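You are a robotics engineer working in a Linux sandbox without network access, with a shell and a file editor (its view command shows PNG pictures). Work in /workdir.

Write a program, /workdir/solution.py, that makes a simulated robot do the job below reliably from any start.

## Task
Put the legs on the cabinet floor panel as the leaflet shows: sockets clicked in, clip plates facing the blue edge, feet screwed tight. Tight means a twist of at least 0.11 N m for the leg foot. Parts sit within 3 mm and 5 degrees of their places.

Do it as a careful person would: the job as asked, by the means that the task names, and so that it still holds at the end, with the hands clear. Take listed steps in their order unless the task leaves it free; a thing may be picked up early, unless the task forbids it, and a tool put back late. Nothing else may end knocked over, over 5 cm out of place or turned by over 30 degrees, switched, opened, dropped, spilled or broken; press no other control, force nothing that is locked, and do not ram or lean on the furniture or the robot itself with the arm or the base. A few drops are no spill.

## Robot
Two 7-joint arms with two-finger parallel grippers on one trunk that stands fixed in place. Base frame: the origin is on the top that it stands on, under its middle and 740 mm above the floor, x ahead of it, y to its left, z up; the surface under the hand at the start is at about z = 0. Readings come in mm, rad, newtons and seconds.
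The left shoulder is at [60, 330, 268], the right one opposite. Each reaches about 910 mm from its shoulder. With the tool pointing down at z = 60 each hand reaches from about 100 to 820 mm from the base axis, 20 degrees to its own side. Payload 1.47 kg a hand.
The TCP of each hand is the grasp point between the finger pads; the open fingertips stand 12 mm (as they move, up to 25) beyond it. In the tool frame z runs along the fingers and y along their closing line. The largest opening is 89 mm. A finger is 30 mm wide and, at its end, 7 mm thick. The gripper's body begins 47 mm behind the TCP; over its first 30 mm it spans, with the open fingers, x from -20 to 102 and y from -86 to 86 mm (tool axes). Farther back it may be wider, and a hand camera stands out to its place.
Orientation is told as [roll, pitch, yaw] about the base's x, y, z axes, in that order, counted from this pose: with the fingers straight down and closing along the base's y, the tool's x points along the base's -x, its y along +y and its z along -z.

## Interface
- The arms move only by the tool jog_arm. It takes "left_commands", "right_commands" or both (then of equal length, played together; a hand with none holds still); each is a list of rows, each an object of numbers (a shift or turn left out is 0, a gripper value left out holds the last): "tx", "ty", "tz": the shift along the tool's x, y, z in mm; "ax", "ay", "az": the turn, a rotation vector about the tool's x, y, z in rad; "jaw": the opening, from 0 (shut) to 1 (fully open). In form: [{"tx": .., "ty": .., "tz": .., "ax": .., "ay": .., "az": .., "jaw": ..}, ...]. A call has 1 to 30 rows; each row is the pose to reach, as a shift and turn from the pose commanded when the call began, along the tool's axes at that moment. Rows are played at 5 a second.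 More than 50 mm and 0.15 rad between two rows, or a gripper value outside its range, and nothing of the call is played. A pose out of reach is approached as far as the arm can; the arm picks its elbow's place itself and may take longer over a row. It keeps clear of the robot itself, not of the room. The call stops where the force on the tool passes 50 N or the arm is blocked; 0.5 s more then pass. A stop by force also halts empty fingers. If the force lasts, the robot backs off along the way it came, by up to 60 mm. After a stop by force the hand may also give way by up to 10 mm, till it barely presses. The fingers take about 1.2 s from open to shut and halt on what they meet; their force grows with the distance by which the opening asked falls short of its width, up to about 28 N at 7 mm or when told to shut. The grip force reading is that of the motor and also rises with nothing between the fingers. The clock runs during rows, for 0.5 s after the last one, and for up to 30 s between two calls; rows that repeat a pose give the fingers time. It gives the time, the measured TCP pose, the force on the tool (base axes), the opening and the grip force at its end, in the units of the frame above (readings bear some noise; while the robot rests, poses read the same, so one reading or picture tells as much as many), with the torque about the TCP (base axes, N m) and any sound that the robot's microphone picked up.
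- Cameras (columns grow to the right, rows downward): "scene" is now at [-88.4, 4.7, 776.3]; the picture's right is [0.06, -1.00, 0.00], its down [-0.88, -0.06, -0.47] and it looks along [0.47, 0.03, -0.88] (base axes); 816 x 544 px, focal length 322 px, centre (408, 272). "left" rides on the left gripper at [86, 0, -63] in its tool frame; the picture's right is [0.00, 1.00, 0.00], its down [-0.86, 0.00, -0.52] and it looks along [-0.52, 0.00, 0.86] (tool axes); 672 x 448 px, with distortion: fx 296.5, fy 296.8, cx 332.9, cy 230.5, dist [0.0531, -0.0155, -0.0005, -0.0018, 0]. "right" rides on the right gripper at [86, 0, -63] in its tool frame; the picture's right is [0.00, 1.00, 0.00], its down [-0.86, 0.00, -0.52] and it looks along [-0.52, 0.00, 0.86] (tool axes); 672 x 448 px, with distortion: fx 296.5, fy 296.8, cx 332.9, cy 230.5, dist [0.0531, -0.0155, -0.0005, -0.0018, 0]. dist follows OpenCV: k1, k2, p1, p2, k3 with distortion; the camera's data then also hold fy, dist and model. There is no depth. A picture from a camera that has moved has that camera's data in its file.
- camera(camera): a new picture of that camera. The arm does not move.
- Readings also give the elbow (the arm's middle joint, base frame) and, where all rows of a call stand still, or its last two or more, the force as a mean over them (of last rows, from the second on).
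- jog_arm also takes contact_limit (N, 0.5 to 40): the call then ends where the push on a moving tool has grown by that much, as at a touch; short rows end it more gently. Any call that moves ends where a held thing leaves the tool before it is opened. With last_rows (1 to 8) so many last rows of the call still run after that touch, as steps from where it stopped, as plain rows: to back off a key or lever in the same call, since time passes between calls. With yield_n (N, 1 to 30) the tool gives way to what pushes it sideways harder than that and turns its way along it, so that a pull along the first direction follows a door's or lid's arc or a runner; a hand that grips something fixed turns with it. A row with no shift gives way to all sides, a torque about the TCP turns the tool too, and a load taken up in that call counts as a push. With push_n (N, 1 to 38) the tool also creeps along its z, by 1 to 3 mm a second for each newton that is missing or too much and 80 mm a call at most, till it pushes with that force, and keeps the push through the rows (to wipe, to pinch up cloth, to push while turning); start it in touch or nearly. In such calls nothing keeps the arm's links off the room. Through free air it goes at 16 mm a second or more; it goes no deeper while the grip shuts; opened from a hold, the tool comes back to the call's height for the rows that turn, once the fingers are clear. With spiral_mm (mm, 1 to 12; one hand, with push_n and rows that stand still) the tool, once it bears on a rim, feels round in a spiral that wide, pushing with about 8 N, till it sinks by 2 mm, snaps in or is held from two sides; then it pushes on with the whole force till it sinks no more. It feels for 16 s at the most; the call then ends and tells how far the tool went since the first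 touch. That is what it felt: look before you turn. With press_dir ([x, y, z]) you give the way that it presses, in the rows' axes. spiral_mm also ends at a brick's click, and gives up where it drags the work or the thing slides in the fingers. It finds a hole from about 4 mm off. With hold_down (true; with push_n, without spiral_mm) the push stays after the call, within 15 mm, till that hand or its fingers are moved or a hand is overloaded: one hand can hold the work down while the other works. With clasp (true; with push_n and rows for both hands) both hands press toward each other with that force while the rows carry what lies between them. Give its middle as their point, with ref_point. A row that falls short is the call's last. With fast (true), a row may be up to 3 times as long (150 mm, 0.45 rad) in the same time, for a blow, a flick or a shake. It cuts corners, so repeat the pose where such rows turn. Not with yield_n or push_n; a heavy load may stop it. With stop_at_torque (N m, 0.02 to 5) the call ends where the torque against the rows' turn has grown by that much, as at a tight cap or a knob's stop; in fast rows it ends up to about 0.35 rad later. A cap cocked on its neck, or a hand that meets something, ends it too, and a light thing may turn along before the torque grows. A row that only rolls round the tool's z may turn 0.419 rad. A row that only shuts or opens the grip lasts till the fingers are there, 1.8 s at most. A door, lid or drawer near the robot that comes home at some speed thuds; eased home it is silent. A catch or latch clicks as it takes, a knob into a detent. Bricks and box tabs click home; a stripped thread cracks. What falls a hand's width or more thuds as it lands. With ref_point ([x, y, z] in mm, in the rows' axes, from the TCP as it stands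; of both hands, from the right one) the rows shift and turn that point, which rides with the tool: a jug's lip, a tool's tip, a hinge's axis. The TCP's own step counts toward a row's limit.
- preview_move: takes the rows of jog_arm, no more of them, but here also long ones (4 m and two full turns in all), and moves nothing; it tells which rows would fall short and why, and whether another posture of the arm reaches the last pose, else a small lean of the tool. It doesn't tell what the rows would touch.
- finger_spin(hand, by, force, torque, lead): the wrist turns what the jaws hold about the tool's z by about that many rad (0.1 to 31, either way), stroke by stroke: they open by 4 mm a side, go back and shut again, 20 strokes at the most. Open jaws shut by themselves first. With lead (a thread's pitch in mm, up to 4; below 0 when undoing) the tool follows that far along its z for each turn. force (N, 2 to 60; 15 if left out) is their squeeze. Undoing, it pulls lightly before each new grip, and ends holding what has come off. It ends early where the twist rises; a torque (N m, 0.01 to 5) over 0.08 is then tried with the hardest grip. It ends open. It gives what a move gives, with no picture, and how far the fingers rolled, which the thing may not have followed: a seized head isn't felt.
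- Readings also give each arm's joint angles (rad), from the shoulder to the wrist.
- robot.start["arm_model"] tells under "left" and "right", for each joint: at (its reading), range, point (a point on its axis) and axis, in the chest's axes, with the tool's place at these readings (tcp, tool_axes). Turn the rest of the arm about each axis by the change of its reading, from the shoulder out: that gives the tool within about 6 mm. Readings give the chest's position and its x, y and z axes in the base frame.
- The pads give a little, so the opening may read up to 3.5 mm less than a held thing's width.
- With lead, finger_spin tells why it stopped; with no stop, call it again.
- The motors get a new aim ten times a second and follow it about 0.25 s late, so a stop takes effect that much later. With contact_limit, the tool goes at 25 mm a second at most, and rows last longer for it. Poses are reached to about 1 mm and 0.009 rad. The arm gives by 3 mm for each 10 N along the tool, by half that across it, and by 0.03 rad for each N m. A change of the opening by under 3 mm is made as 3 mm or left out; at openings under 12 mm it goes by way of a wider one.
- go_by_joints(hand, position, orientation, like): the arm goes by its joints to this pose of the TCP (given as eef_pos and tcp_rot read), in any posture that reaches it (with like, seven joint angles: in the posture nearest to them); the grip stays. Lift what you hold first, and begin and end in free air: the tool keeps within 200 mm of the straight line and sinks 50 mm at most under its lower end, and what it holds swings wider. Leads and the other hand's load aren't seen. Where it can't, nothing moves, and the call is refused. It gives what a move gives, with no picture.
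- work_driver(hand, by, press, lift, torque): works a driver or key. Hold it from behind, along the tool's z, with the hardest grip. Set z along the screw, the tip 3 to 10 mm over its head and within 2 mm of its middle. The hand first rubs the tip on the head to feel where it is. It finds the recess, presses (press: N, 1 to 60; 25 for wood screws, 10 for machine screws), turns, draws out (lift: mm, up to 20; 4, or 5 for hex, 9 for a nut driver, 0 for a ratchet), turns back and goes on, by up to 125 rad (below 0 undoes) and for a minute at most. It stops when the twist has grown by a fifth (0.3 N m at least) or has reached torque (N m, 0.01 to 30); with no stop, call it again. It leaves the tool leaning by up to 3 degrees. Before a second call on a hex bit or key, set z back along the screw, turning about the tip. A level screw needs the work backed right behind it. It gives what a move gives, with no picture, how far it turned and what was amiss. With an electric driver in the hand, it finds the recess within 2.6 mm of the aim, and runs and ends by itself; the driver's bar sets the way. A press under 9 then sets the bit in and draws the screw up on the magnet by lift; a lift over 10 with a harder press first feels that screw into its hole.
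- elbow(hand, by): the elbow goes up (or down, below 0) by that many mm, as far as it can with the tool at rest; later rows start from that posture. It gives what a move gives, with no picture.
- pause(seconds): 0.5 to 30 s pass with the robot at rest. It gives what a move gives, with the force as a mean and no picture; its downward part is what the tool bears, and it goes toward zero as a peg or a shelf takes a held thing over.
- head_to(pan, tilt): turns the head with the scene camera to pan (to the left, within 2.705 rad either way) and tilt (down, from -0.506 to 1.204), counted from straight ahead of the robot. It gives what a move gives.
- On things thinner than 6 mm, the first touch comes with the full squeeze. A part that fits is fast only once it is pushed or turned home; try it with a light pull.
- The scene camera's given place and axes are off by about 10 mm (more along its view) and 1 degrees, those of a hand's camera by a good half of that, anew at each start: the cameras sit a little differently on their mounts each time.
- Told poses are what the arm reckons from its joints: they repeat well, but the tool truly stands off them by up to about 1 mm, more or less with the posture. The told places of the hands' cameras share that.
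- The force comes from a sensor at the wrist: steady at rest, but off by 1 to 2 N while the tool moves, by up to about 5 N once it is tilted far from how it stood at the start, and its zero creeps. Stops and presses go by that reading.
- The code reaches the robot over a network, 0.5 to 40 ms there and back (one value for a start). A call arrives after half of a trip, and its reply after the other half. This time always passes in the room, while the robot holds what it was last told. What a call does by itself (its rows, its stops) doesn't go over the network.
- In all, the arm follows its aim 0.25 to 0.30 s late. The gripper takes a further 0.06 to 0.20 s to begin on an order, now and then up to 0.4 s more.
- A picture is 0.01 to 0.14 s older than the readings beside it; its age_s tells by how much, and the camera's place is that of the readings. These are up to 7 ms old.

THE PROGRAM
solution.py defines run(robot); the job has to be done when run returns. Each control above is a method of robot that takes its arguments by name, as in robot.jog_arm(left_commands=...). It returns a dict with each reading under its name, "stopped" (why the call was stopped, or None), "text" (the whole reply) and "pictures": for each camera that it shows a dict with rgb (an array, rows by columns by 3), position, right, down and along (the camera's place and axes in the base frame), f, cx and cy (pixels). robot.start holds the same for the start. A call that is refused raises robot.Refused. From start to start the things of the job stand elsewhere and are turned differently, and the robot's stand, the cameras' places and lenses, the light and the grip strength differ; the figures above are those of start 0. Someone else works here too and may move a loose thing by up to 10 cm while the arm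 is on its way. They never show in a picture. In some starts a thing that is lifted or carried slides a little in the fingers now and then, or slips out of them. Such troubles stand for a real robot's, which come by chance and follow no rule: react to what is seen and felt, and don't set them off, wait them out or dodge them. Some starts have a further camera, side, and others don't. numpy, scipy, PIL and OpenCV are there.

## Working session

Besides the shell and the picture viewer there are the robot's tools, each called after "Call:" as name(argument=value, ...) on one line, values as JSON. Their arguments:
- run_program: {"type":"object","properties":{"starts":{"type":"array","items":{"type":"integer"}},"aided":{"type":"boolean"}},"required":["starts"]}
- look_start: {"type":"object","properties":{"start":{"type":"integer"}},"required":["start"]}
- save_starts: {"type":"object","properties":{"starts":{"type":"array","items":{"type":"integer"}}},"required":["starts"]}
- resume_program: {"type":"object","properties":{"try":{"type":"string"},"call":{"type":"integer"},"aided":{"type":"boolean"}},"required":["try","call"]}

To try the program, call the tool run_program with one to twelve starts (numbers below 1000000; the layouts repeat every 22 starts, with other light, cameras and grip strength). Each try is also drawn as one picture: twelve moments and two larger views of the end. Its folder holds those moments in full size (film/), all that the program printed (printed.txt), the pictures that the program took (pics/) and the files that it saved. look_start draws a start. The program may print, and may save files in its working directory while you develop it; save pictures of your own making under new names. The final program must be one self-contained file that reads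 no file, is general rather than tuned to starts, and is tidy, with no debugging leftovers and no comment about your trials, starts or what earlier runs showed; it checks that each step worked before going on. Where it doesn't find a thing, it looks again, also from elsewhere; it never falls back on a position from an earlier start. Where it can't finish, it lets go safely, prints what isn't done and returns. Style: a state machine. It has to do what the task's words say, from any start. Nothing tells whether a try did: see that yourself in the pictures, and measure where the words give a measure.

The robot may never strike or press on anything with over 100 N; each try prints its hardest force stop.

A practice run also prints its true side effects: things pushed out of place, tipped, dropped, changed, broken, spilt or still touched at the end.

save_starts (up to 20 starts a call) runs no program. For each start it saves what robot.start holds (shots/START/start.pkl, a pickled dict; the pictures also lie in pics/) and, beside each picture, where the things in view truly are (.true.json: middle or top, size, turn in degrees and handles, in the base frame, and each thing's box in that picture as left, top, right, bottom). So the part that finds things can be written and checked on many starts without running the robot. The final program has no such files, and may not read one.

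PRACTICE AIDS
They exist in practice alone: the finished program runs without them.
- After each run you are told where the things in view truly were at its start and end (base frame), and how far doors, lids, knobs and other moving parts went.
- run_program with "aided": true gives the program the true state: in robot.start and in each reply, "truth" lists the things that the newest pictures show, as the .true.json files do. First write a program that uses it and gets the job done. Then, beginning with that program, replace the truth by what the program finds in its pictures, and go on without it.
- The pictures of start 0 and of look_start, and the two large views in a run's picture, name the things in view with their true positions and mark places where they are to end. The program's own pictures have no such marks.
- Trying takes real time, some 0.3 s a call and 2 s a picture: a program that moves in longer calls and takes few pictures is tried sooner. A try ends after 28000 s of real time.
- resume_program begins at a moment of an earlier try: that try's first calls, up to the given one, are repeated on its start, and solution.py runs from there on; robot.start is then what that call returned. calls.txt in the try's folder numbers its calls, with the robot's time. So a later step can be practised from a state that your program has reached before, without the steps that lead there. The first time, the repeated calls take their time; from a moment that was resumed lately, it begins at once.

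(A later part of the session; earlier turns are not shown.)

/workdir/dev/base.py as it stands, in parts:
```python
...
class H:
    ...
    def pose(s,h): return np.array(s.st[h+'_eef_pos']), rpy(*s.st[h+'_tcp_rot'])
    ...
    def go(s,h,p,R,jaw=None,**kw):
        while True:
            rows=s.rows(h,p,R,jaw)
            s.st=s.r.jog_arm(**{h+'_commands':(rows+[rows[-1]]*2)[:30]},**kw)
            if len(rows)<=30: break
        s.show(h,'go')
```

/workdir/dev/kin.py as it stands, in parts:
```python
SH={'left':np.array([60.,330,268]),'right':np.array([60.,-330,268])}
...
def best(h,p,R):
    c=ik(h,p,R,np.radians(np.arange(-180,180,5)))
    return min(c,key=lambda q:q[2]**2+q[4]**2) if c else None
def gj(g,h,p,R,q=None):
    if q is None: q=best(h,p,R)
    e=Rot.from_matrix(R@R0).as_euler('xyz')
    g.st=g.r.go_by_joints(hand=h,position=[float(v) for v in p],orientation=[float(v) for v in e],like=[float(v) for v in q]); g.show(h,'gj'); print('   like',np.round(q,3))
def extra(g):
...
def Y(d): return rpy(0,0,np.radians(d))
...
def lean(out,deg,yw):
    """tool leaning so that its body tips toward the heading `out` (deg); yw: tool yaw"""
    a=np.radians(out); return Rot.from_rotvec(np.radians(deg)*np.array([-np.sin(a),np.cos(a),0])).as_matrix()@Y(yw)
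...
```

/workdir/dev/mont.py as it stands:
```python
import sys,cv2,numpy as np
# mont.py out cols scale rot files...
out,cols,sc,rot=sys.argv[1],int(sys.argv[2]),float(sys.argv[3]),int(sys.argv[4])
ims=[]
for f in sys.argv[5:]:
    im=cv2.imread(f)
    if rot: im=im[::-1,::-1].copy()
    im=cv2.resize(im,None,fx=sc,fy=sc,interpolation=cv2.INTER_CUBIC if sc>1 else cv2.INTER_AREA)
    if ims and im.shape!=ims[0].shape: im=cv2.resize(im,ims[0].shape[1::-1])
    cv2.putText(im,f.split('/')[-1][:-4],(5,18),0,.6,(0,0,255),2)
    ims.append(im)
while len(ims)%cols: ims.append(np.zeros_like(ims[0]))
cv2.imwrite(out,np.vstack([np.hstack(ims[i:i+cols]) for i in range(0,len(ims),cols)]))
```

```bash
cd /workdir; cat runs/015_start0/printed.txt | grep -v "like" | cut -c1-230
```

```text
## at t 12.7 [276.9, -70.7, 66.3] [0.002, -0.002, -1.571] F [-0.1, -0.2, 0.0] T [0.03, -0.01, 0.01] op 46.0 mean [0.25, 0.22, -0.51] stop False None
## socket 1.5 0 t 15.8 [277.5, -69.8, 60.9] [0.009, 0.0, -1.574] F [0.3, 0.1, 0.6] T [0.0, 0.02, 0.0] op 46.0 mean None stop True None
## at t 18.1 [275.5, -68.3, 65.8] [0.005, -0.002, -1.573] F [0.1, 0.1, -0.3] T [0.0, 0.01, 0.0] op 46.0 mean [0.26, -0.01, -0.17] stop False None
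## socket 0 2 t 20.8 [275.7, -69.1, 59.9] [0.004, -0.002, -1.573] F [-0.4, -0.3, 0.7] T [-0.03, 0.02, 0.0] op 46.0 mean None stop True None
## at t 23.1 [273.4, -70.0, 66.3] [-0.003, 0.0, -1.574] F [0.1, 0.0, -0.2] T [0.01, 0.02, 0.0] op 46.0 mean [0.1, 0.14, -0.18] stop False None
## socket -2 0 t 26.1 [274.7, -70.0, 54.7] [0.003, 0.002, -1.574] F [2.8, 0.1, 0.6] T [-0.02, -0.07, 0.01] op 46.0 mean None stop False None
## at t 28.5 [275.3, -72.7, 65.8] [-0.005, 0.001, -1.566] F [-0.1, 0.0, -0.3] T [0.0, -0.02, 0.0] op 46.0 mean [-0.08, -0.06, -0.24] stop False None
## socket 0 -2.5 t 31.6 [276.0, -71.4, 60.1] [0.0, -0.002, -1.573] F [-0.4, 0.7, 1.1] T [-0.04, 0.03, 0.01] op 46.0 mean None stop True None
## socket 3 0 t 36.0 [278.1, -69.0, 61.4] [0.0, -0.002, -1.564] F [-0.2, 0.1, 0.5] T [-0.02, -0.01, 0.0] op 46.0 mean None stop True None
## pressed t 37.4 [278.7, -68.5, 61.7] [-0.002, 0.002, -1.565] F [-0.6, -0.8, 6.6] T [-0.03, -0.09, 0.0] op 46.0 mean [-0.64, -0.75, 6.5] stop False None
## socket 0 3 t 41.6 [275.5, -67.2, 61.6] [-0.002, 0.002, -1.567] F [0.0, -0.3, 0.2] T [-0.03, 0.01, 0.01] op 46.0 mean None stop True None
## pressed t 43.0 [275.8, -67.4, 61.4] [-0.002, 0.002, -1.567] F [-1.4, -3.8, 7.7] T [-0.03, 0.11, 0.03] op 46.0 mean [-1.63, -3.62, 7.42] stop False None
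## socket -3 0 t 47.4 [272.3, -68.9, 61.2] [0.0, 0.004, -1.565] F [0.1, 0.2, 0.5] T [-0.02, 0.01, 0.01] op 46.0 mean None stop True None
## pressed t 48.8 [272.8, -68.5, 61.0] [-0.002, 0.004, -1.565] F [-0.8, -1.9, 7.2] T [-0.02, 0.19, 0.04] op 46.0 mean [-0.75, -1.74, 7.27] stop False None
## socket 0 -3 t 53.3 [275.3, -72.2, 60.0] [0.004, 0.002, -1.573] F [0.1, 0.4, 0.6] T [-0.05, 0.0, 0.01] op 46.0 mean None stop True None
## pressed t 54.7 [275.5, -71.7, 59.7] [0.002, 0.0, -1.574] F [-1.7, -1.0, 7.2] T [-0.2, 0.11, 0.0] op 46.0 mean [-1.63, -1.06, 7.1] stop False None
## socket yield 2 0 t 60.0 [277.6, -68.5, 61.1] [0.006, 0.007, -1.564] F [-2.2, -2.2, 15.7] T [-0.06, -0.14, -0.02] op 46.0 mean None stop False None
## socket yield 0 -2 t 65.3 [275.0, -70.0, 58.4] [-0.002, -0.002, -1.569] F [-1.3, 1.0, 8.8] T [-0.18, 0.07, -0.05] op 46.0 mean None stop False None
## push t 71.1 [275.7, -67.3, 56.1] [0.002, -0.002, -1.568] F [-12.4, -6.9, 37.4] T [-0.42, 0.4, -0.05] op 46.0 mean [-9.32, -4.9, 27.44] stop False None
## open t 72.8 [275.6, -67.4, 56.0] [0.0, -0.004, -1.568] F [-0.1, 0.2, 0.6] T [-0.03, -0.01, 0.01] op 71.6 mean [-0.17, 0.15, 0.63] stop False None
   TRUTH [('leg socket', [275.0, -68.0, 32.0], -4.0, 14)]
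## at leg t 77.9 [442.6, -160.3, 74.3] [0.0, -0.002, -1.168] F [-0.3, 0.0, 0.1] T [0.01, -0.02, 0.01] op 62.4 mean [0.28, 0.14, -0.33] stop False None
## shut t 79.5 [442.8, -160.2, 74.7] [0.004, -0.002, -1.168] F [0.0, -0.1, 0.8] T [0.03, -0.01, 0.0] op 38.0 mean [-0.11, 0.08, 0.58] stop False None
   TRUTH [('cabinet leg', [443.0, -160.0, 52.0], -157.0, 0)]
   TRUTH [('cabinet leg', [443.0, -160.0, 178.0], -158.0, 0)]
   TRUTH [('cabinet leg', [275.0, -70.0, 177.0], 180.0, 0), ('leg socket', [275.0, -68.0, 32.0], -4.0, 14)]
## leg 1.5 0 0 t 87.1 [277.7, -69.8, 118.5] [0.005, -0.003, -1.578] F [0.1, 0.2, 2.1] T [-0.03, -0.07, 0.01] op 38.0 mean None stop True None
   TRUTH [('cabinet leg', [278.0, -70.0, 96.0], 179.0, 1)]
## leg 0 1.5 0 t 92.4 [276.0, -68.4, 116.2] [-0.005, -0.007, -1.569] F [-0.2, -0.4, 0.8] T [-0.09, -0.02, -0.01] op 38.0 mean None stop True None
   TRUTH [('cabinet leg', [276.0, -68.0, 94.0], 180.0, 1)]
## leg -2 0 0 t 99.3 [273.3, -69.7, 102.5] [0.005, 0.003, -1.569] F [2.9, -0.1, 0.8] T [-0.03, -0.23, -0.01] op 38.0 mean None stop False None
   TRUTH [('cabinet leg', [274.0, -69.0, 80.0], 180.0, 1)]
## leg 0 -2 0 t 106.3 [275.3, -71.1, 102.0] [0.002, 0.005, -1.569] F [-0.4, 3.2, 1.2] T [0.22, 0.06, 0.0] op 38.0 mean None stop False None
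   TRUTH [('cabinet leg', [275.0, -71.0, 80.0], 180.0, 0)]
## leg 0 0 4 t 113.2 [274.6, -70.4, 102.2] [0.005, 0.0, -1.501] F [0.1, -1.2, 0.8] T [-0.1, 0.0, 0.0] op 38.0 mean None stop False None
   TRUTH [('cabinet leg', [275.0, -70.0, 80.0], -176.0, 1)]
## leg 0 0 -4 t 120.2 [275.4, -70.4, 101.9] [-0.004, 0.0, -1.635] F [-0.1, 0.1, -0.1] T [-0.03, -0.02, -0.01] op 38.0 mean None stop False None
   TRUTH [('cabinet leg', [275.0, -70.0, 80.0], 176.0, 1)]
## leg 0 0 8 t 125.8 [275.4, -69.5, 118.5] [0.004, 0.007, -1.433] F [0.3, 0.1, 2.4] T [0.01, 0.01, -0.01] op 38.0 mean None stop True None
   TRUTH [('cabinet leg', [276.0, -69.0, 96.0], -173.0, 1)]
## leg 0 0 -8 t 132.9 [275.2, -70.5, 102.3] [0.0, 0.003, -1.709] F [-0.3, -0.5, 2.0] T [-0.05, 0.0, 0.0] op 38.0 mean None stop False None
   TRUTH [('cabinet leg', [275.0, -70.0, 80.0], 172.0, 1)]
## leg 0 0 14 t 138.2 [275.4, -68.8, 118.8] [-0.002, 0.002, -1.326] F [0.3, 0.3, 0.3] T [0.0, 0.01, 0.0] op 38.0 mean None stop True None
   TRUTH [('cabinet leg', [275.0, -69.0, 96.0], -166.0, 1)]
## leg 0 0 -14 t 144.3 [275.5, -70.1, 116.0] [0.003, 0.0, -1.813] F [-0.4, -0.7, 0.9] T [-0.07, 0.0, 0.0] op 38.0 mean None stop True None
   TRUTH [('cabinet leg', [275.0, -70.0, 94.0], 166.0, 1)]
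## leg 0 0 0 t 149.7 [275.8, -69.1, 118.5] [0.0, 0.0, -1.576] F [-0.2, -0.2, 2.0] T [-0.01, -0.05, 0.0] op 38.0 mean None stop True None
   TRUTH [('cabinet leg', [276.0, -69.0, 96.0], 179.0, 1)]
## open t 151.1 [275.5, -69.6, 118.0] [-0.002, -0.002, -1.576] F [0.2, 0.1, 0.2] T [-0.03, 0.01, -0.01] op 62.8 mean [-0.04, 0.02, 0.77] stop False None
   TRUTH [('leg socket', [275.0, -70.0, 27.0], -13.0, 0)]
## clip t 157.9 [404.5, -255.9, 27.3] [0.0, -0.002, -1.927] F [0.0, -0.2, 0.7] T [0.02, 0.01, 0.0] op 50.0 mean [0.0, -0.13, 0.41] stop False None
   TRUTH [('toe kick clip', [394.0, -286.0, 184.0], 159.0, 27)]
   TRUTH [('toe kick clip', [266.0, -70.0, 183.0], -91.0, 27)]
## clip t 167.6 [236.3, -70.9, 100.6] [-0.002, -0.003, -0.002] F [0.2, -0.1, 0.1] T [0.0, 0.03, 0.01] op 50.0 mean None stop True None
   TRUTH [('toe kick clip', [269.0, -71.0, 66.0], -91.0, 23)]
   TRUTH [('leg socket', [275.0, -70.0, 27.0], -7.0, 0)]
## foot 5 0 t 188.8 [280.8, -70.6, 152.3] [0.0, 0.0, -1.569] F [-0.1, 0.1, 0.1] T [-0.03, -0.03, 0.01] op 52.8 mean None stop False None
   TRUTH [('leg socket', [275.0, -70.0, 27.0], -7.0, 0), ('leg foot', [281.0, -69.0, 127.0], -56.0, 0)]
## spin t 211.6 [280.6, -70.7, 145.9] [0.005, 0.007, -2.629] F [-0.2, 0.3, 0.1] T [-0.06, -0.02, 0.0] op 0.0 mean [-0.18, 0.22, 0.15] stop True None
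]]
head pan, tilt: [0.065, 1.077]
fingers rolled: 4.189
strokes: 2
stopped: the grip shut on nothing
   TRUTH [('leg socket', [275.0, -70.0, 27.0], -7.0, 0), ('leg foot', [282.0, -72.0, 63.0], 63.0, 0)]
```

```bash
cd /workdir; cat dev/base.py dev/kin.py > solution.py; cat >> solution.py <<'E'
def run(robot):
    g=H(robot); g.show=lambda *a:None; log=[]
    def shot(h,tag):
        r=robot.camera(camera=h); log.append(dict(hand=h,tag=tag,st={k:v for k,v in g.st.items() if k not in('pictures','text','truth','arm_model')},truth=r.get('truth')))
    def at(h,p,R,tag):
        q=best(h,p,R)
        if q is None: print('no ik',tag); return
        if abs(q[2])>.6: print('swivel',tag,q); return
        try: gj(g,h,p,R,q)
        except robot.Refused as e: print('refused',h,tag,e); return
        if tag: shot(h,tag)
    def polar(h,hd,r,z):
        s=1 if h=='left' else -1; a=np.radians(hd*s); return [60+r*np.cos(a),330*s+r*np.sin(a),z],hd*s
    for h in ('left','right'):
        p,R=g.pose(h); g.go(h,[p[0],p[1],max(p[2],350)],R)
        p,a=polar(h,30,270,350); at(h,p,Y(a+180),'')
    leaf=[t for t in robot.start['truth'] if t['name']=='leaflet']
    for h in ('left','right'):
        for hd in (35,0,-35):
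            p,a=polar(h,hd,330,400); at(h,p,lean(a,-28,a+180),f'top{hd}')
        for yw in (-100,0,100):
            p,a=polar(h,-10,340,350); at(h,p,Y(a+180+yw),f'vert{yw}')
        if leaf:
            c=np.array(leaf[0]['centre'][:2]); ya=leaf[0]['yaw']+90; u=np.array([np.cos(np.radians(ya)),np.sin(np.radians(ya))]); c=c-241*u
            s=1 if h=='left' else -1; v=np.array([-u[1],u[0]])
            for k,(du,dv,z,yw) in enumerate(((-20,0,250,0),(0,-60*s,190,90*s),(0,60*s,190,-90*s),(-40,0,220,180))):
                p=np.r_[c+du*u+dv*v,z]
                if np.hypot(*(p[:2]-SH[h][:2]))<230: continue
                at(h,p,Y(ya+yw),f'cal{k}')
            at(h,np.r_[c,330],Y(ya+180),'')
        p,a=polar(h,30,270,350); at(h,p,Y(a+180),'park')
    pickle.dump(log,open('log.pkl','wb'))
E
```

```text
(no output)
```

Call:
run_program(starts=[1,3,11,13], aided=true)

```text
start 1: the program ran to its end; ended at 67 s after 50 calls; force stops 0; side effects: none; picture: runs/016_start1/film.png
truly, at the start (base frame, mm): cabinet leg middle [664.0, 284.0, 52.0], turned 77.0 degrees; toe kick clip middle [346.0, 225.0, 10.0], turned -126.0 degrees; cabinet leg middle [596.0, -390.0, 52.0], turned -171.0 degrees; toe kick clip middle [208.0, -335.0, 10.0], turned 29.0 degrees; cabinet leg middle [434.0, 341.0, 52.0], turned 38.0 degrees; cabinet leg middle [194.0, -201.0, 52.0], turned 124.0 degrees; leg socket middle [416.0, 451.0, 18.0], turned 175.0 degrees; leg foot middle [295.0, 417.0, 19.0], turned 61.0 degrees; leg socket middle [379.0, -520.0, 18.0], turned -82.0 degrees; leg foot middle [113.0, -462.0, 19.0], turned 52.0 degrees; leg socket middle [173.0, 161.0, 18.0], turned 132.0 degrees; leg foot middle [560.0, 229.0, 19.0], turned 61.0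 degrees; leg socket middle [307.0, -344.0, 18.0], turned 94.0 degrees; leg foot middle [470.0, -405.0, 19.0], turned 23.0 degrees; leaflet middle [621.0, -69.0, 133.0], turned -94.0 degrees
truly, at the end (base frame, mm): cabinet leg middle [664.0, 284.0, 52.0], turned 77.0 degrees; toe kick clip middle [346.0, 225.0, 10.0], turned -126.0 degrees; cabinet leg middle [596.0, -390.0, 52.0], turned -171.0 degrees; toe kick clip middle [208.0, -335.0, 10.0], turned 29.0 degrees; cabinet leg middle [434.0, 341.0, 52.0], turned 38.0 degrees; cabinet leg middle [194.0, -201.0, 52.0], turned 124.0 degrees; leg socket middle [416.0, 451.0, 18.0], turned 175.0 degrees; leg foot middle [295.0, 417.0, 19.0], turned 61.0 degrees; leg socket middle [379.0, -520.0, 18.0], turned -82.0 degrees; leg foot middle [113.0, -462.0, 19.0], turned 52.0 degrees; leg socket middle [173.0, 161.0, 18.0], turned 132.0 degrees; leg foot middle [560.0, 229.0, 19.0], turned 61.0 degrees; leg socket middle [307.0, -344.0, 18.0], turned 94.0 degrees; leg foot middle [470.0, -405.0, 19.0], turned 23.0 degrees
   like [-0.524 -0.705  0.     2.293 -0.     1.554 -0.   ]
   like [-0.524 -0.705 -0.     2.293  0.     1.554  0.   ]
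   like [-0.611 -0.883  0.     2.424 -0.     1.112 -0.   ]
   like [ 0.    -0.883  0.     2.424 -0.     1.112 -0.   ]
   like [ 0.611 -0.883 -0.     2.424 -0.     1.112 -0.   ]
   like [ 0.175 -0.465  0.     2.135 -0.     1.472 -1.745]
   like [ 0.175 -0.465  0.     2.135 -0.     1.472 -0.   ]
   like [ 0.175 -0.465  0.     2.135 -0.     1.472  1.745]
   like [ 0.902  0.038 -0.     1.933 -0.     1.171 -2.309]
   like [ 0.95   0.277 -0.     1.801 -0.     1.063 -0.691]
   like [ 7.820e-01  2.000e-03 -0.000e+00  2.153e+00 -0.000e+00  9.870e-01
  2.283e+00]
   like [ 0.934  0.017  0.     2.045 -0.     1.079  0.864]
   like [ 0.873  0.068 -0.     1.668 -0.     1.405  0.803]
   like [-0.524 -0.705  0.     2.293 -0.     1.554 -0.   ]
   like [-0.611 -0.883  0.     2.424  0.     1.112  0.   ]
   like [-0.    -0.883 -0.     2.424  0.     1.112  0.   ]
   like [ 0.611 -0.883 -0.     2.424  0.     1.112  0.   ]
   like [ 0.175 -0.465  0.     2.135  0.     1.472  1.745]
   like [ 0.175 -0.465 -0.     2.135  0.     1.472  0.   ]
   like [ 0.175 -0.465 -0.     2.135  0.     1.472 -1.745]
   like [ 0.748 -0.211 -0.     2.201  0.     1.151 -2.323]
   like [ 0.805  0.037  0.     2.112  0.     0.993 -0.696]
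   like [ 0.603 -0.24   0.     2.407  0.     0.974  2.244]
   like [ 0.785 -0.232 -0.     2.309  0.     1.064  0.855]
   like [ 0.714 -0.187 -0.     1.948  0.     1.38   0.784]
   like [-0.524 -0.705 -0.     2.293  0.     1.554  0.   ]

start 3: the program ran to its end; ended at 68 s after 50 calls; force stops 0; side effects: none; picture: runs/016_start3/film.png
truly, at the start (base frame, mm): cabinet leg middle [447.0, 366.0, 52.0], turned -28.0 degrees; toe kick clip middle [370.0, 448.0, 10.0], turned 100.0 degrees; cabinet leg middle [318.0, -149.0, 53.0], turned 166.0 degrees; toe kick clip middle [378.0, -358.0, 10.0], turned -177.0 degrees; cabinet leg middle [517.0, 434.0, 52.0], turned 148.0 degrees; cabinet leg middle [352.0, -212.0, 52.0], turned 122.0 degrees; leg socket middle [331.0, 348.0, 18.0], turned 80.0 degrees; leg foot middle [195.0, 148.0, 19.0], turned -117.0 degrees; leg socket middle [258.0, -321.0, 18.0], turned 55.0 degrees; leg foot middle [186.0, -115.0, 19.0], turned 81.0 degrees; leg socket middle [492.0, 570.0, 18.0], turned 15.0 degrees; leg foot middle [194.0, 339.0, 19.0], turned 80.0 degrees; leg socket middle [527.0, -189.0, 18.0], turned -175.0 degrees; leg foot middle [169.0, -391.0, 19.0], turned 169.0 degrees; leaflet middle [610.0, 97.0, 133.0], turned -87.0 degrees
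truly, at the end (base frame, mm): cabinet leg middle [447.0, 366.0, 52.0], turned -28.0 degrees; toe kick clip middle [370.0, 448.0, 10.0], turned 100.0 degrees; cabinet leg middle [318.0, -149.0, 53.0], turned 166.0 degrees; toe kick clip middle [378.0, -358.0, 10.0], turned -177.0 degrees; cabinet leg middle [517.0, 434.0, 52.0], turned 148.0 degrees; cabinet leg middle [352.0, -212.0, 52.0], turned 122.0 degrees; leg socket middle [331.0, 348.0, 18.0], turned 80.0 degrees; leg foot middle [195.0, 148.0, 19.0], turned -117.0 degrees; leg socket middle [258.0, -321.0, 18.0], turned 55.0 degrees; leg foot middle [186.0, -115.0, 19.0], turned 81.0 degrees; leg socket middle [492.0, 570.0, 18.0], turned 15.0 degrees; leg foot middle [194.0, 339.0, 19.0], turned 80.0 degrees; leg socket middle [527.0, -189.0, 18.0], turned -175.0 degrees; leg foot middle [169.0, -391.0, 19.0], turned 169.0 degrees
   like [-0.524 -0.705  0.     2.293 -0.     1.554 -0.   ]
   like [-0.524 -0.705 -0.     2.293  0.     1.554  0.   ]
   like [-0.611 -0.883  0.     2.424 -0.     1.112 -0.   ]
   like [ 0.    -0.883  0.     2.424 -0.     1.112 -0.   ]
   like [ 0.611 -0.883 -0.     2.424 -0.     1.112 -0.   ]
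   like [ 0.175 -0.465  0.     2.135 -0.     1.472 -1.745]
   like [ 0.175 -0.465  0.     2.135 -0.     1.472 -0.   ]
   like [ 0.175 -0.465  0.     2.135 -0.     1.472  1.745]
   like [ 0.706 -0.314  0.     2.297 -0.     1.159 -2.383]
   like [ 0.774 -0.064  0.     2.227 -0.     0.978 -0.744]
   like [ 0.545 -0.332  0.     2.49  -0.     0.983  2.168]
   like [ 0.743 -0.34   0.     2.407 -0.     1.074  0.796]
   like [ 0.671 -0.285  0.     2.042 -0.     1.385  0.723]
   like [-0.524 -0.705  0.     2.293 -0.     1.554 -0.   ]
   like [-0.611 -0.883  0.     2.424  0.     1.112  0.   ]
   like [-0.    -0.883 -0.     2.424  0.     1.112  0.   ]
   like [ 0.611 -0.883 -0.     2.424  0.     1.112  0.   ]
   like [ 0.175 -0.465  0.     2.135  0.     1.472  1.745]
   like [ 0.175 -0.465 -0.     2.135  0.     1.472  0.   ]
   like [ 0.175 -0.465 -0.     2.135  0.     1.472 -1.745]
   like [ 0.96   0.102  0.     1.855  0.     1.184 -2.234]
   like [ 0.998  0.346 -0.     1.703  0.     1.092 -0.626]
   like [0.848 0.05  0.    2.096 0.    0.996 2.367]
   like [ 0.992  0.083 -0.     1.965  0.     1.093  0.94 ]
   like [0.93  0.133 0.    1.588 0.    1.42  0.877]
   like [-0.524 -0.705 -0.     2.293  0.     1.554  0.   ]

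start 11: the program ran to its end; ended at 67 s after 50 calls; force stops 0; side effects: none; picture: runs/016_start11/film.png
truly, at the start (base frame, mm): cabinet leg middle [383.0, 615.0, 52.0], turned 101.0 degrees; toe kick clip middle [165.0, 398.0, 10.0], turned 128.0 degrees; cabinet leg middle [324.0, -237.0, 52.0], turned -45.0 degrees; toe kick clip middle [55.0, -132.0, 10.0], turned 94.0 degrees; cabinet leg middle [182.0, 552.0, 52.0], turned 80.0 degrees; cabinet leg middle [53.0, -204.0, 52.0], turned -85.0 degrees; leg socket middle [292.0, 568.0, 18.0], turned -23.0 degrees; leg foot middle [53.0, 228.0, 19.0], turned -119.0 degrees; leg socket middle [231.0, -320.0, 18.0], turned -106.0 degrees; leg foot middle [144.0, -68.0, 19.0], turned -55.0 degrees; leg socket middle [540.0, 462.0, 18.0], turned -110.0 degrees; leg foot middle [72.0, 432.0, 19.0], turned 33.0 degrees; leg socket middle [240.0, -168.0, 18.0], turned -82.0 degrees; leg foot middle [411.0, -185.0, 19.0], turned -70.0 degrees; leaflet middle [525.0, 131.0, 133.0], turned -93.0 degrees
truly, at the end (base frame, mm): cabinet leg middle [383.0, 615.0, 52.0], turned 101.0 degrees; toe kick clip middle [165.0, 398.0, 10.0], turned 128.0 degrees; cabinet leg middle [324.0, -237.0, 52.0], turned -45.0 degrees; toe kick clip middle [55.0, -132.0, 10.0], turned 94.0 degrees; cabinet leg middle [182.0, 552.0, 52.0], turned 80.0 degrees; cabinet leg middle [53.0, -204.0, 52.0], turned -85.0 degrees; leg socket middle [292.0, 568.0, 18.0], turned -23.0 degrees; leg foot middle [53.0, 228.0, 19.0], turned -119.0 degrees; leg socket middle [231.0, -320.0, 18.0], turned -106.0 degrees; leg foot middle [144.0, -68.0, 19.0], turned -55.0 degrees; leg socket middle [540.0, 462.0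, 18.0], turned -110.0 degrees; leg foot middle [72.0, 432.0, 19.0], turned 33.0 degrees; leg socket middle [240.0, -168.0, 18.0], turned -82.0 degrees; leg foot middle [411.0, -185.0, 19.0], turned -70.0 degrees
   like [-0.524 -0.705  0.     2.293 -0.     1.554 -0.   ]
   like [-0.524 -0.705 -0.     2.293  0.     1.554  0.   ]
   like [-0.611 -0.883  0.     2.424 -0.     1.112 -0.   ]
   like [ 0.    -0.883  0.     2.424 -0.     1.112 -0.   ]
   like [ 0.611 -0.883 -0.     2.424 -0.     1.112 -0.   ]
   like [ 0.175 -0.465  0.     2.135 -0.     1.472 -1.745]
   like [ 0.175 -0.465  0.     2.135 -0.     1.472 -0.   ]
   like [ 0.175 -0.465  0.     2.135 -0.     1.472  1.745]
   like [ 0.737 -0.706  0.     2.58  -0.     1.268 -2.457]
   like [ 0.839 -0.433  0.     2.573 -0.     1.002 -0.784]
   like [ 0.507 -0.731  0.     2.767 -0.     1.106  2.026]
   like [ 0.785 -0.756 -0.     2.693 -0.     1.204  0.733]
   like [ 0.693 -0.64  -0.     2.312 -0.     1.469  0.641]
   like [-0.524 -0.705  0.     2.293 -0.     1.554 -0.   ]
   like [-0.611 -0.883  0.     2.424  0.     1.112  0.   ]
   like [-0.    -0.883 -0.     2.424  0.     1.112  0.   ]
   like [ 0.611 -0.883 -0.     2.424  0.     1.112  0.   ]
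   like [ 0.175 -0.465  0.     2.135  0.     1.472  1.745]
   like [ 0.175 -0.465 -0.     2.135  0.     1.472  0.   ]
   like [ 0.175 -0.465 -0.     2.135  0.     1.472 -1.745]
   like [ 1.164  0.143  0.     1.804  0.     1.195 -1.925]
   like [ 1.168  0.399  0.     1.626  0.     1.116 -0.351]
   like [1.08  0.039 0.    2.109 0.    0.994 2.703]
   like [1.201 0.141 0.    1.893 0.    1.107 1.253]
   like [1.128 0.158 0.    1.556 0.    1.427 1.181]
   like [-0.524 -0.705 -0.     2.293  0.     1.554  0.   ]

start 13: the program ran to its end; ended at 77 s after 50 calls; force stops 0; side effects: none; picture: runs/016_start13/film.png
truly, at the start (base frame, mm): cabinet leg middle [154.0, 169.0, 52.0], turned 47.0 degrees; toe kick clip middle [72.0, 194.0, 10.0], turned 161.0 degrees; cabinet leg middle [739.0, -106.0, 52.0], turned 106.0 degrees; toe kick clip middle [541.0, -460.0, 10.0], turned -64.0 degrees; cabinet leg middle [209.0, 125.0, 52.0], turned -176.0 degrees; cabinet leg middle [696.0, -298.0, 52.0], turned -148.0 degrees; leg socket middle [129.0, 24.0, 18.0], turned -1.0 degrees; leg foot middle [-40.0, -94.0, 19.0], turned 46.0 degrees; leg socket middle [483.0, -321.0, 18.0], turned 149.0 degrees; leg foot middle [450.0, -415.0, 19.0], turned -131.0 degrees; leg socket middle [47.0, 81.0, 18.0], turned -47.0 degrees; leg foot middle [95.0, -194.0, 19.0], turned 150.0 degrees; leg socket middle [635.0, -238.0, 18.0], turned 56.0 degrees; leg foot middle [574.0, -565.0, 19.0], turned -65.0 degrees; leaflet middle [524.0, 56.0, 133.0], turned -42.0 degrees
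truly, at the end (base frame, mm): cabinet leg middle [154.0, 169.0, 52.0], turned 47.0 degrees; toe kick clip middle [72.0, 194.0, 10.0], turned 161.0 degrees; cabinet leg middle [739.0, -106.0, 52.0], turned 106.0 degrees; toe kick clip middle [541.0, -460.0, 10.0], turned -64.0 degrees; cabinet leg middle [209.0, 125.0, 52.0], turned -176.0 degrees; cabinet leg middle [696.0, -298.0, 52.0], turned -148.0 degrees; leg socket middle [129.0, 24.0, 18.0], turned -1.0 degrees; leg foot middle [-40.0, -94.0, 19.0], turned 46.0 degrees; leg socket middle [483.0, -321.0, 18.0], turned 149.0 degrees; leg foot middle [450.0, -415.0, 19.0], turned -131.0 degrees; leg socket middle [47.0, 81.0, 18.0], turned -47.0 degrees; leg foot middle [95.0, -194.0, 19.0], turned 150.0 degrees; leg socket middle [635.0, -238.0, 18.0], turned 56.0 degrees; leg foot middle [574.0, -565.0, 19.0], turned -65.0 degrees
   like [-0.524 -0.705  0.     2.293 -0.     1.554 -0.   ]
   like [-0.524 -0.705 -0.     2.293  0.     1.554  0.   ]
   like [-0.611 -0.883  0.     2.424 -0.     1.112 -0.   ]
   like [ 0.    -0.883  0.     2.424 -0.     1.112 -0.   ]
   like [ 0.611 -0.883 -0.     2.424 -0.     1.112 -0.   ]
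   like [ 0.175 -0.465  0.     2.135 -0.     1.472 -1.745]
   like [ 0.175 -0.465  0.     2.135 -0.     1.472 -0.   ]
   like [ 0.175 -0.465  0.     2.135 -0.     1.472  1.745]
   like [ 1.017  0.258 -0.     1.653 -0.     1.231 -1.287]
   like [ 0.957  0.482 -0.     1.501 -0.     1.158  0.224]
   like [ 1.012  0.096 -0.     2.04  -0.     1.006 -2.863]
   like [ 1.052  0.295  0.     1.689 -0.     1.158  1.889]
   like [ 0.982  0.236 -0.     1.454 -0.     1.452  1.82 ]
   like [-0.524 -0.705  0.     2.293 -0.     1.554 -0.   ]
   like [-0.611 -0.883  0.     2.424  0.     1.112  0.   ]
   like [-0.    -0.883 -0.     2.424  0.     1.112  0.   ]
   like [ 0.611 -0.883 -0.     2.424  0.     1.112  0.   ]
   like [ 0.175 -0.465  0.     2.135  0.     1.472  1.745]
   like [ 0.175 -0.465 -0.     2.135  0.     1.472  0.   ]
   like [ 0.175 -0.465 -0.     2.135  0.     1.472 -1.745]
   like [ 0.586 -0.431  0.     2.394  0.     1.179  2.89 ]
   like [ 0.763 -0.335 -0.     2.493  0.     0.984 -1.645]
   like [ 0.448 -0.236  0.     2.404  0.     0.974  1.181]
   like [ 0.571 -0.48  -0.     2.519  0.     1.103 -0.267]
   like [ 0.6   -0.38  -0.     2.125  0.     1.397 -0.238]
   like [-0.524 -0.705 -0.     2.293  0.     1.554  0.   ]
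```

```bash
cd /workdir; ls runs; grep -hv like runs/01[6-9]*/printed.txt; ls -la runs/016*/ runs/016*/pics | head -40
```

```text
002_start1
004_start0
005_start0
006_start0
007_start0
008_start0
009_start0
010_start0
011_start0
012_start0
013_start0
014_start0
015_start0
016_start1
016_start11
016_start13
016_start3
  2.283e+00]
runs/016_start1/:
total 1508
drwxr-xr-x  4 agent agent    4096 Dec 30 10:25 .
drwxr-xr-x 19 agent agent    4096 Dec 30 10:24 ..
-rw-r--r--  1 agent agent     995 Jan  1  1970 calls.txt
drwxr-xr-x  2 agent agent    4096 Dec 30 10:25 film
-rw-r--r--  1 agent agent 1440361 Jan  1  1970 film.png
-rw-r--r--  1 agent agent   66778 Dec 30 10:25 log.pkl
drwxr-xr-x  2 agent agent    4096 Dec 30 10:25 pics
-rw-r--r--  1 agent agent    1563 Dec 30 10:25 printed.txt
-rw-r--r--  1 agent agent    7545 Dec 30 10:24 solution.py

runs/016_start1/pics:
total 10108
drwxr-xr-x 2 agent agent   4096 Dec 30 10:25 .
drwxr-xr-x 4 agent agent   4096 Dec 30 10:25 ..
-rw-r--r-- 1 agent agent    272 Jan  1  1970 000_left.json
-rw-r--r-- 1 agent agent 432175 Jan  1  1970 000_left.png
-rw-r--r-- 1 agent agent    272 Jan  1  1970 000_right.json
-rw-r--r-- 1 agent agent 326331 Jan  1  1970 000_right.png
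-rw-r--r-- 1 agent agent    196 Jan  1  1970 000_scene.json
-rw-r--r-- 1 agent agent 634651 Jan  1  1970 000_scene.png
-rw-r--r-- 1 agent agent    200 Jan  1  1970 000_side.json
-rw-r--r-- 1 agent agent 407962 Jan  1  1970 000_side.png
-rw-r--r-- 1 agent agent    279 Jan  1  1970 007_left.json
-rw-r--r-- 1 agent agent 429206 Jan  1  1970 007_left.png
-rw-r--r-- 1 agent agent    274 Jan  1  1970 010_left.json
-rw-r--r-- 1 agent agent 430788 Jan  1  1970 010_left.png
-rw-r--r-- 1 agent agent    278 Jan  1  1970 012_left.json
-rw-r--r-- 1 agent agent 437462 Jan  1  1970 012_left.png
-rw-r--r-- 1 agent agent    275 Jan  1  1970 014_left.json
-rw-r--r-- 1 agent agent 435041 Jan  1  1970 014_left.png
-rw-r--r-- 1 agent agent    279 Jan  1  1970 017_left.json
-rw-r--r-- 1 agent agent 425870 Jan  1  1970 017_left.png
-rw-r--r-- 1 agent agent    275 Jan  1  1970 019_left.json
-rw-r--r-- 1 agent agent 439359 Jan  1  1970 019_left.png
-rw-r--r-- 1 agent agent    277 Jan  1  1970 022_left.json
-rw-r--r-- 1 agent agent 425430 Jan  1  1970 022_left.png
-rw-r--r-- 1 agent agent    274 Jan  1  1970 024_left.json
-rw-r--r-- 1 agent agent 422068 Jan  1  1970 024_left.png
```

```bash
cd /workdir; sed -i "s/; print('   like',np.round(q,3))//" solution.py dev/kin.py; python3 dev/mont.py view/a.png 4 0.75 0 $(ls runs/016_start11/pics/*_left.png runs/016_start11/pics/*_right.png | grep -v 000_ | sort)
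```

```text
(no output)
```

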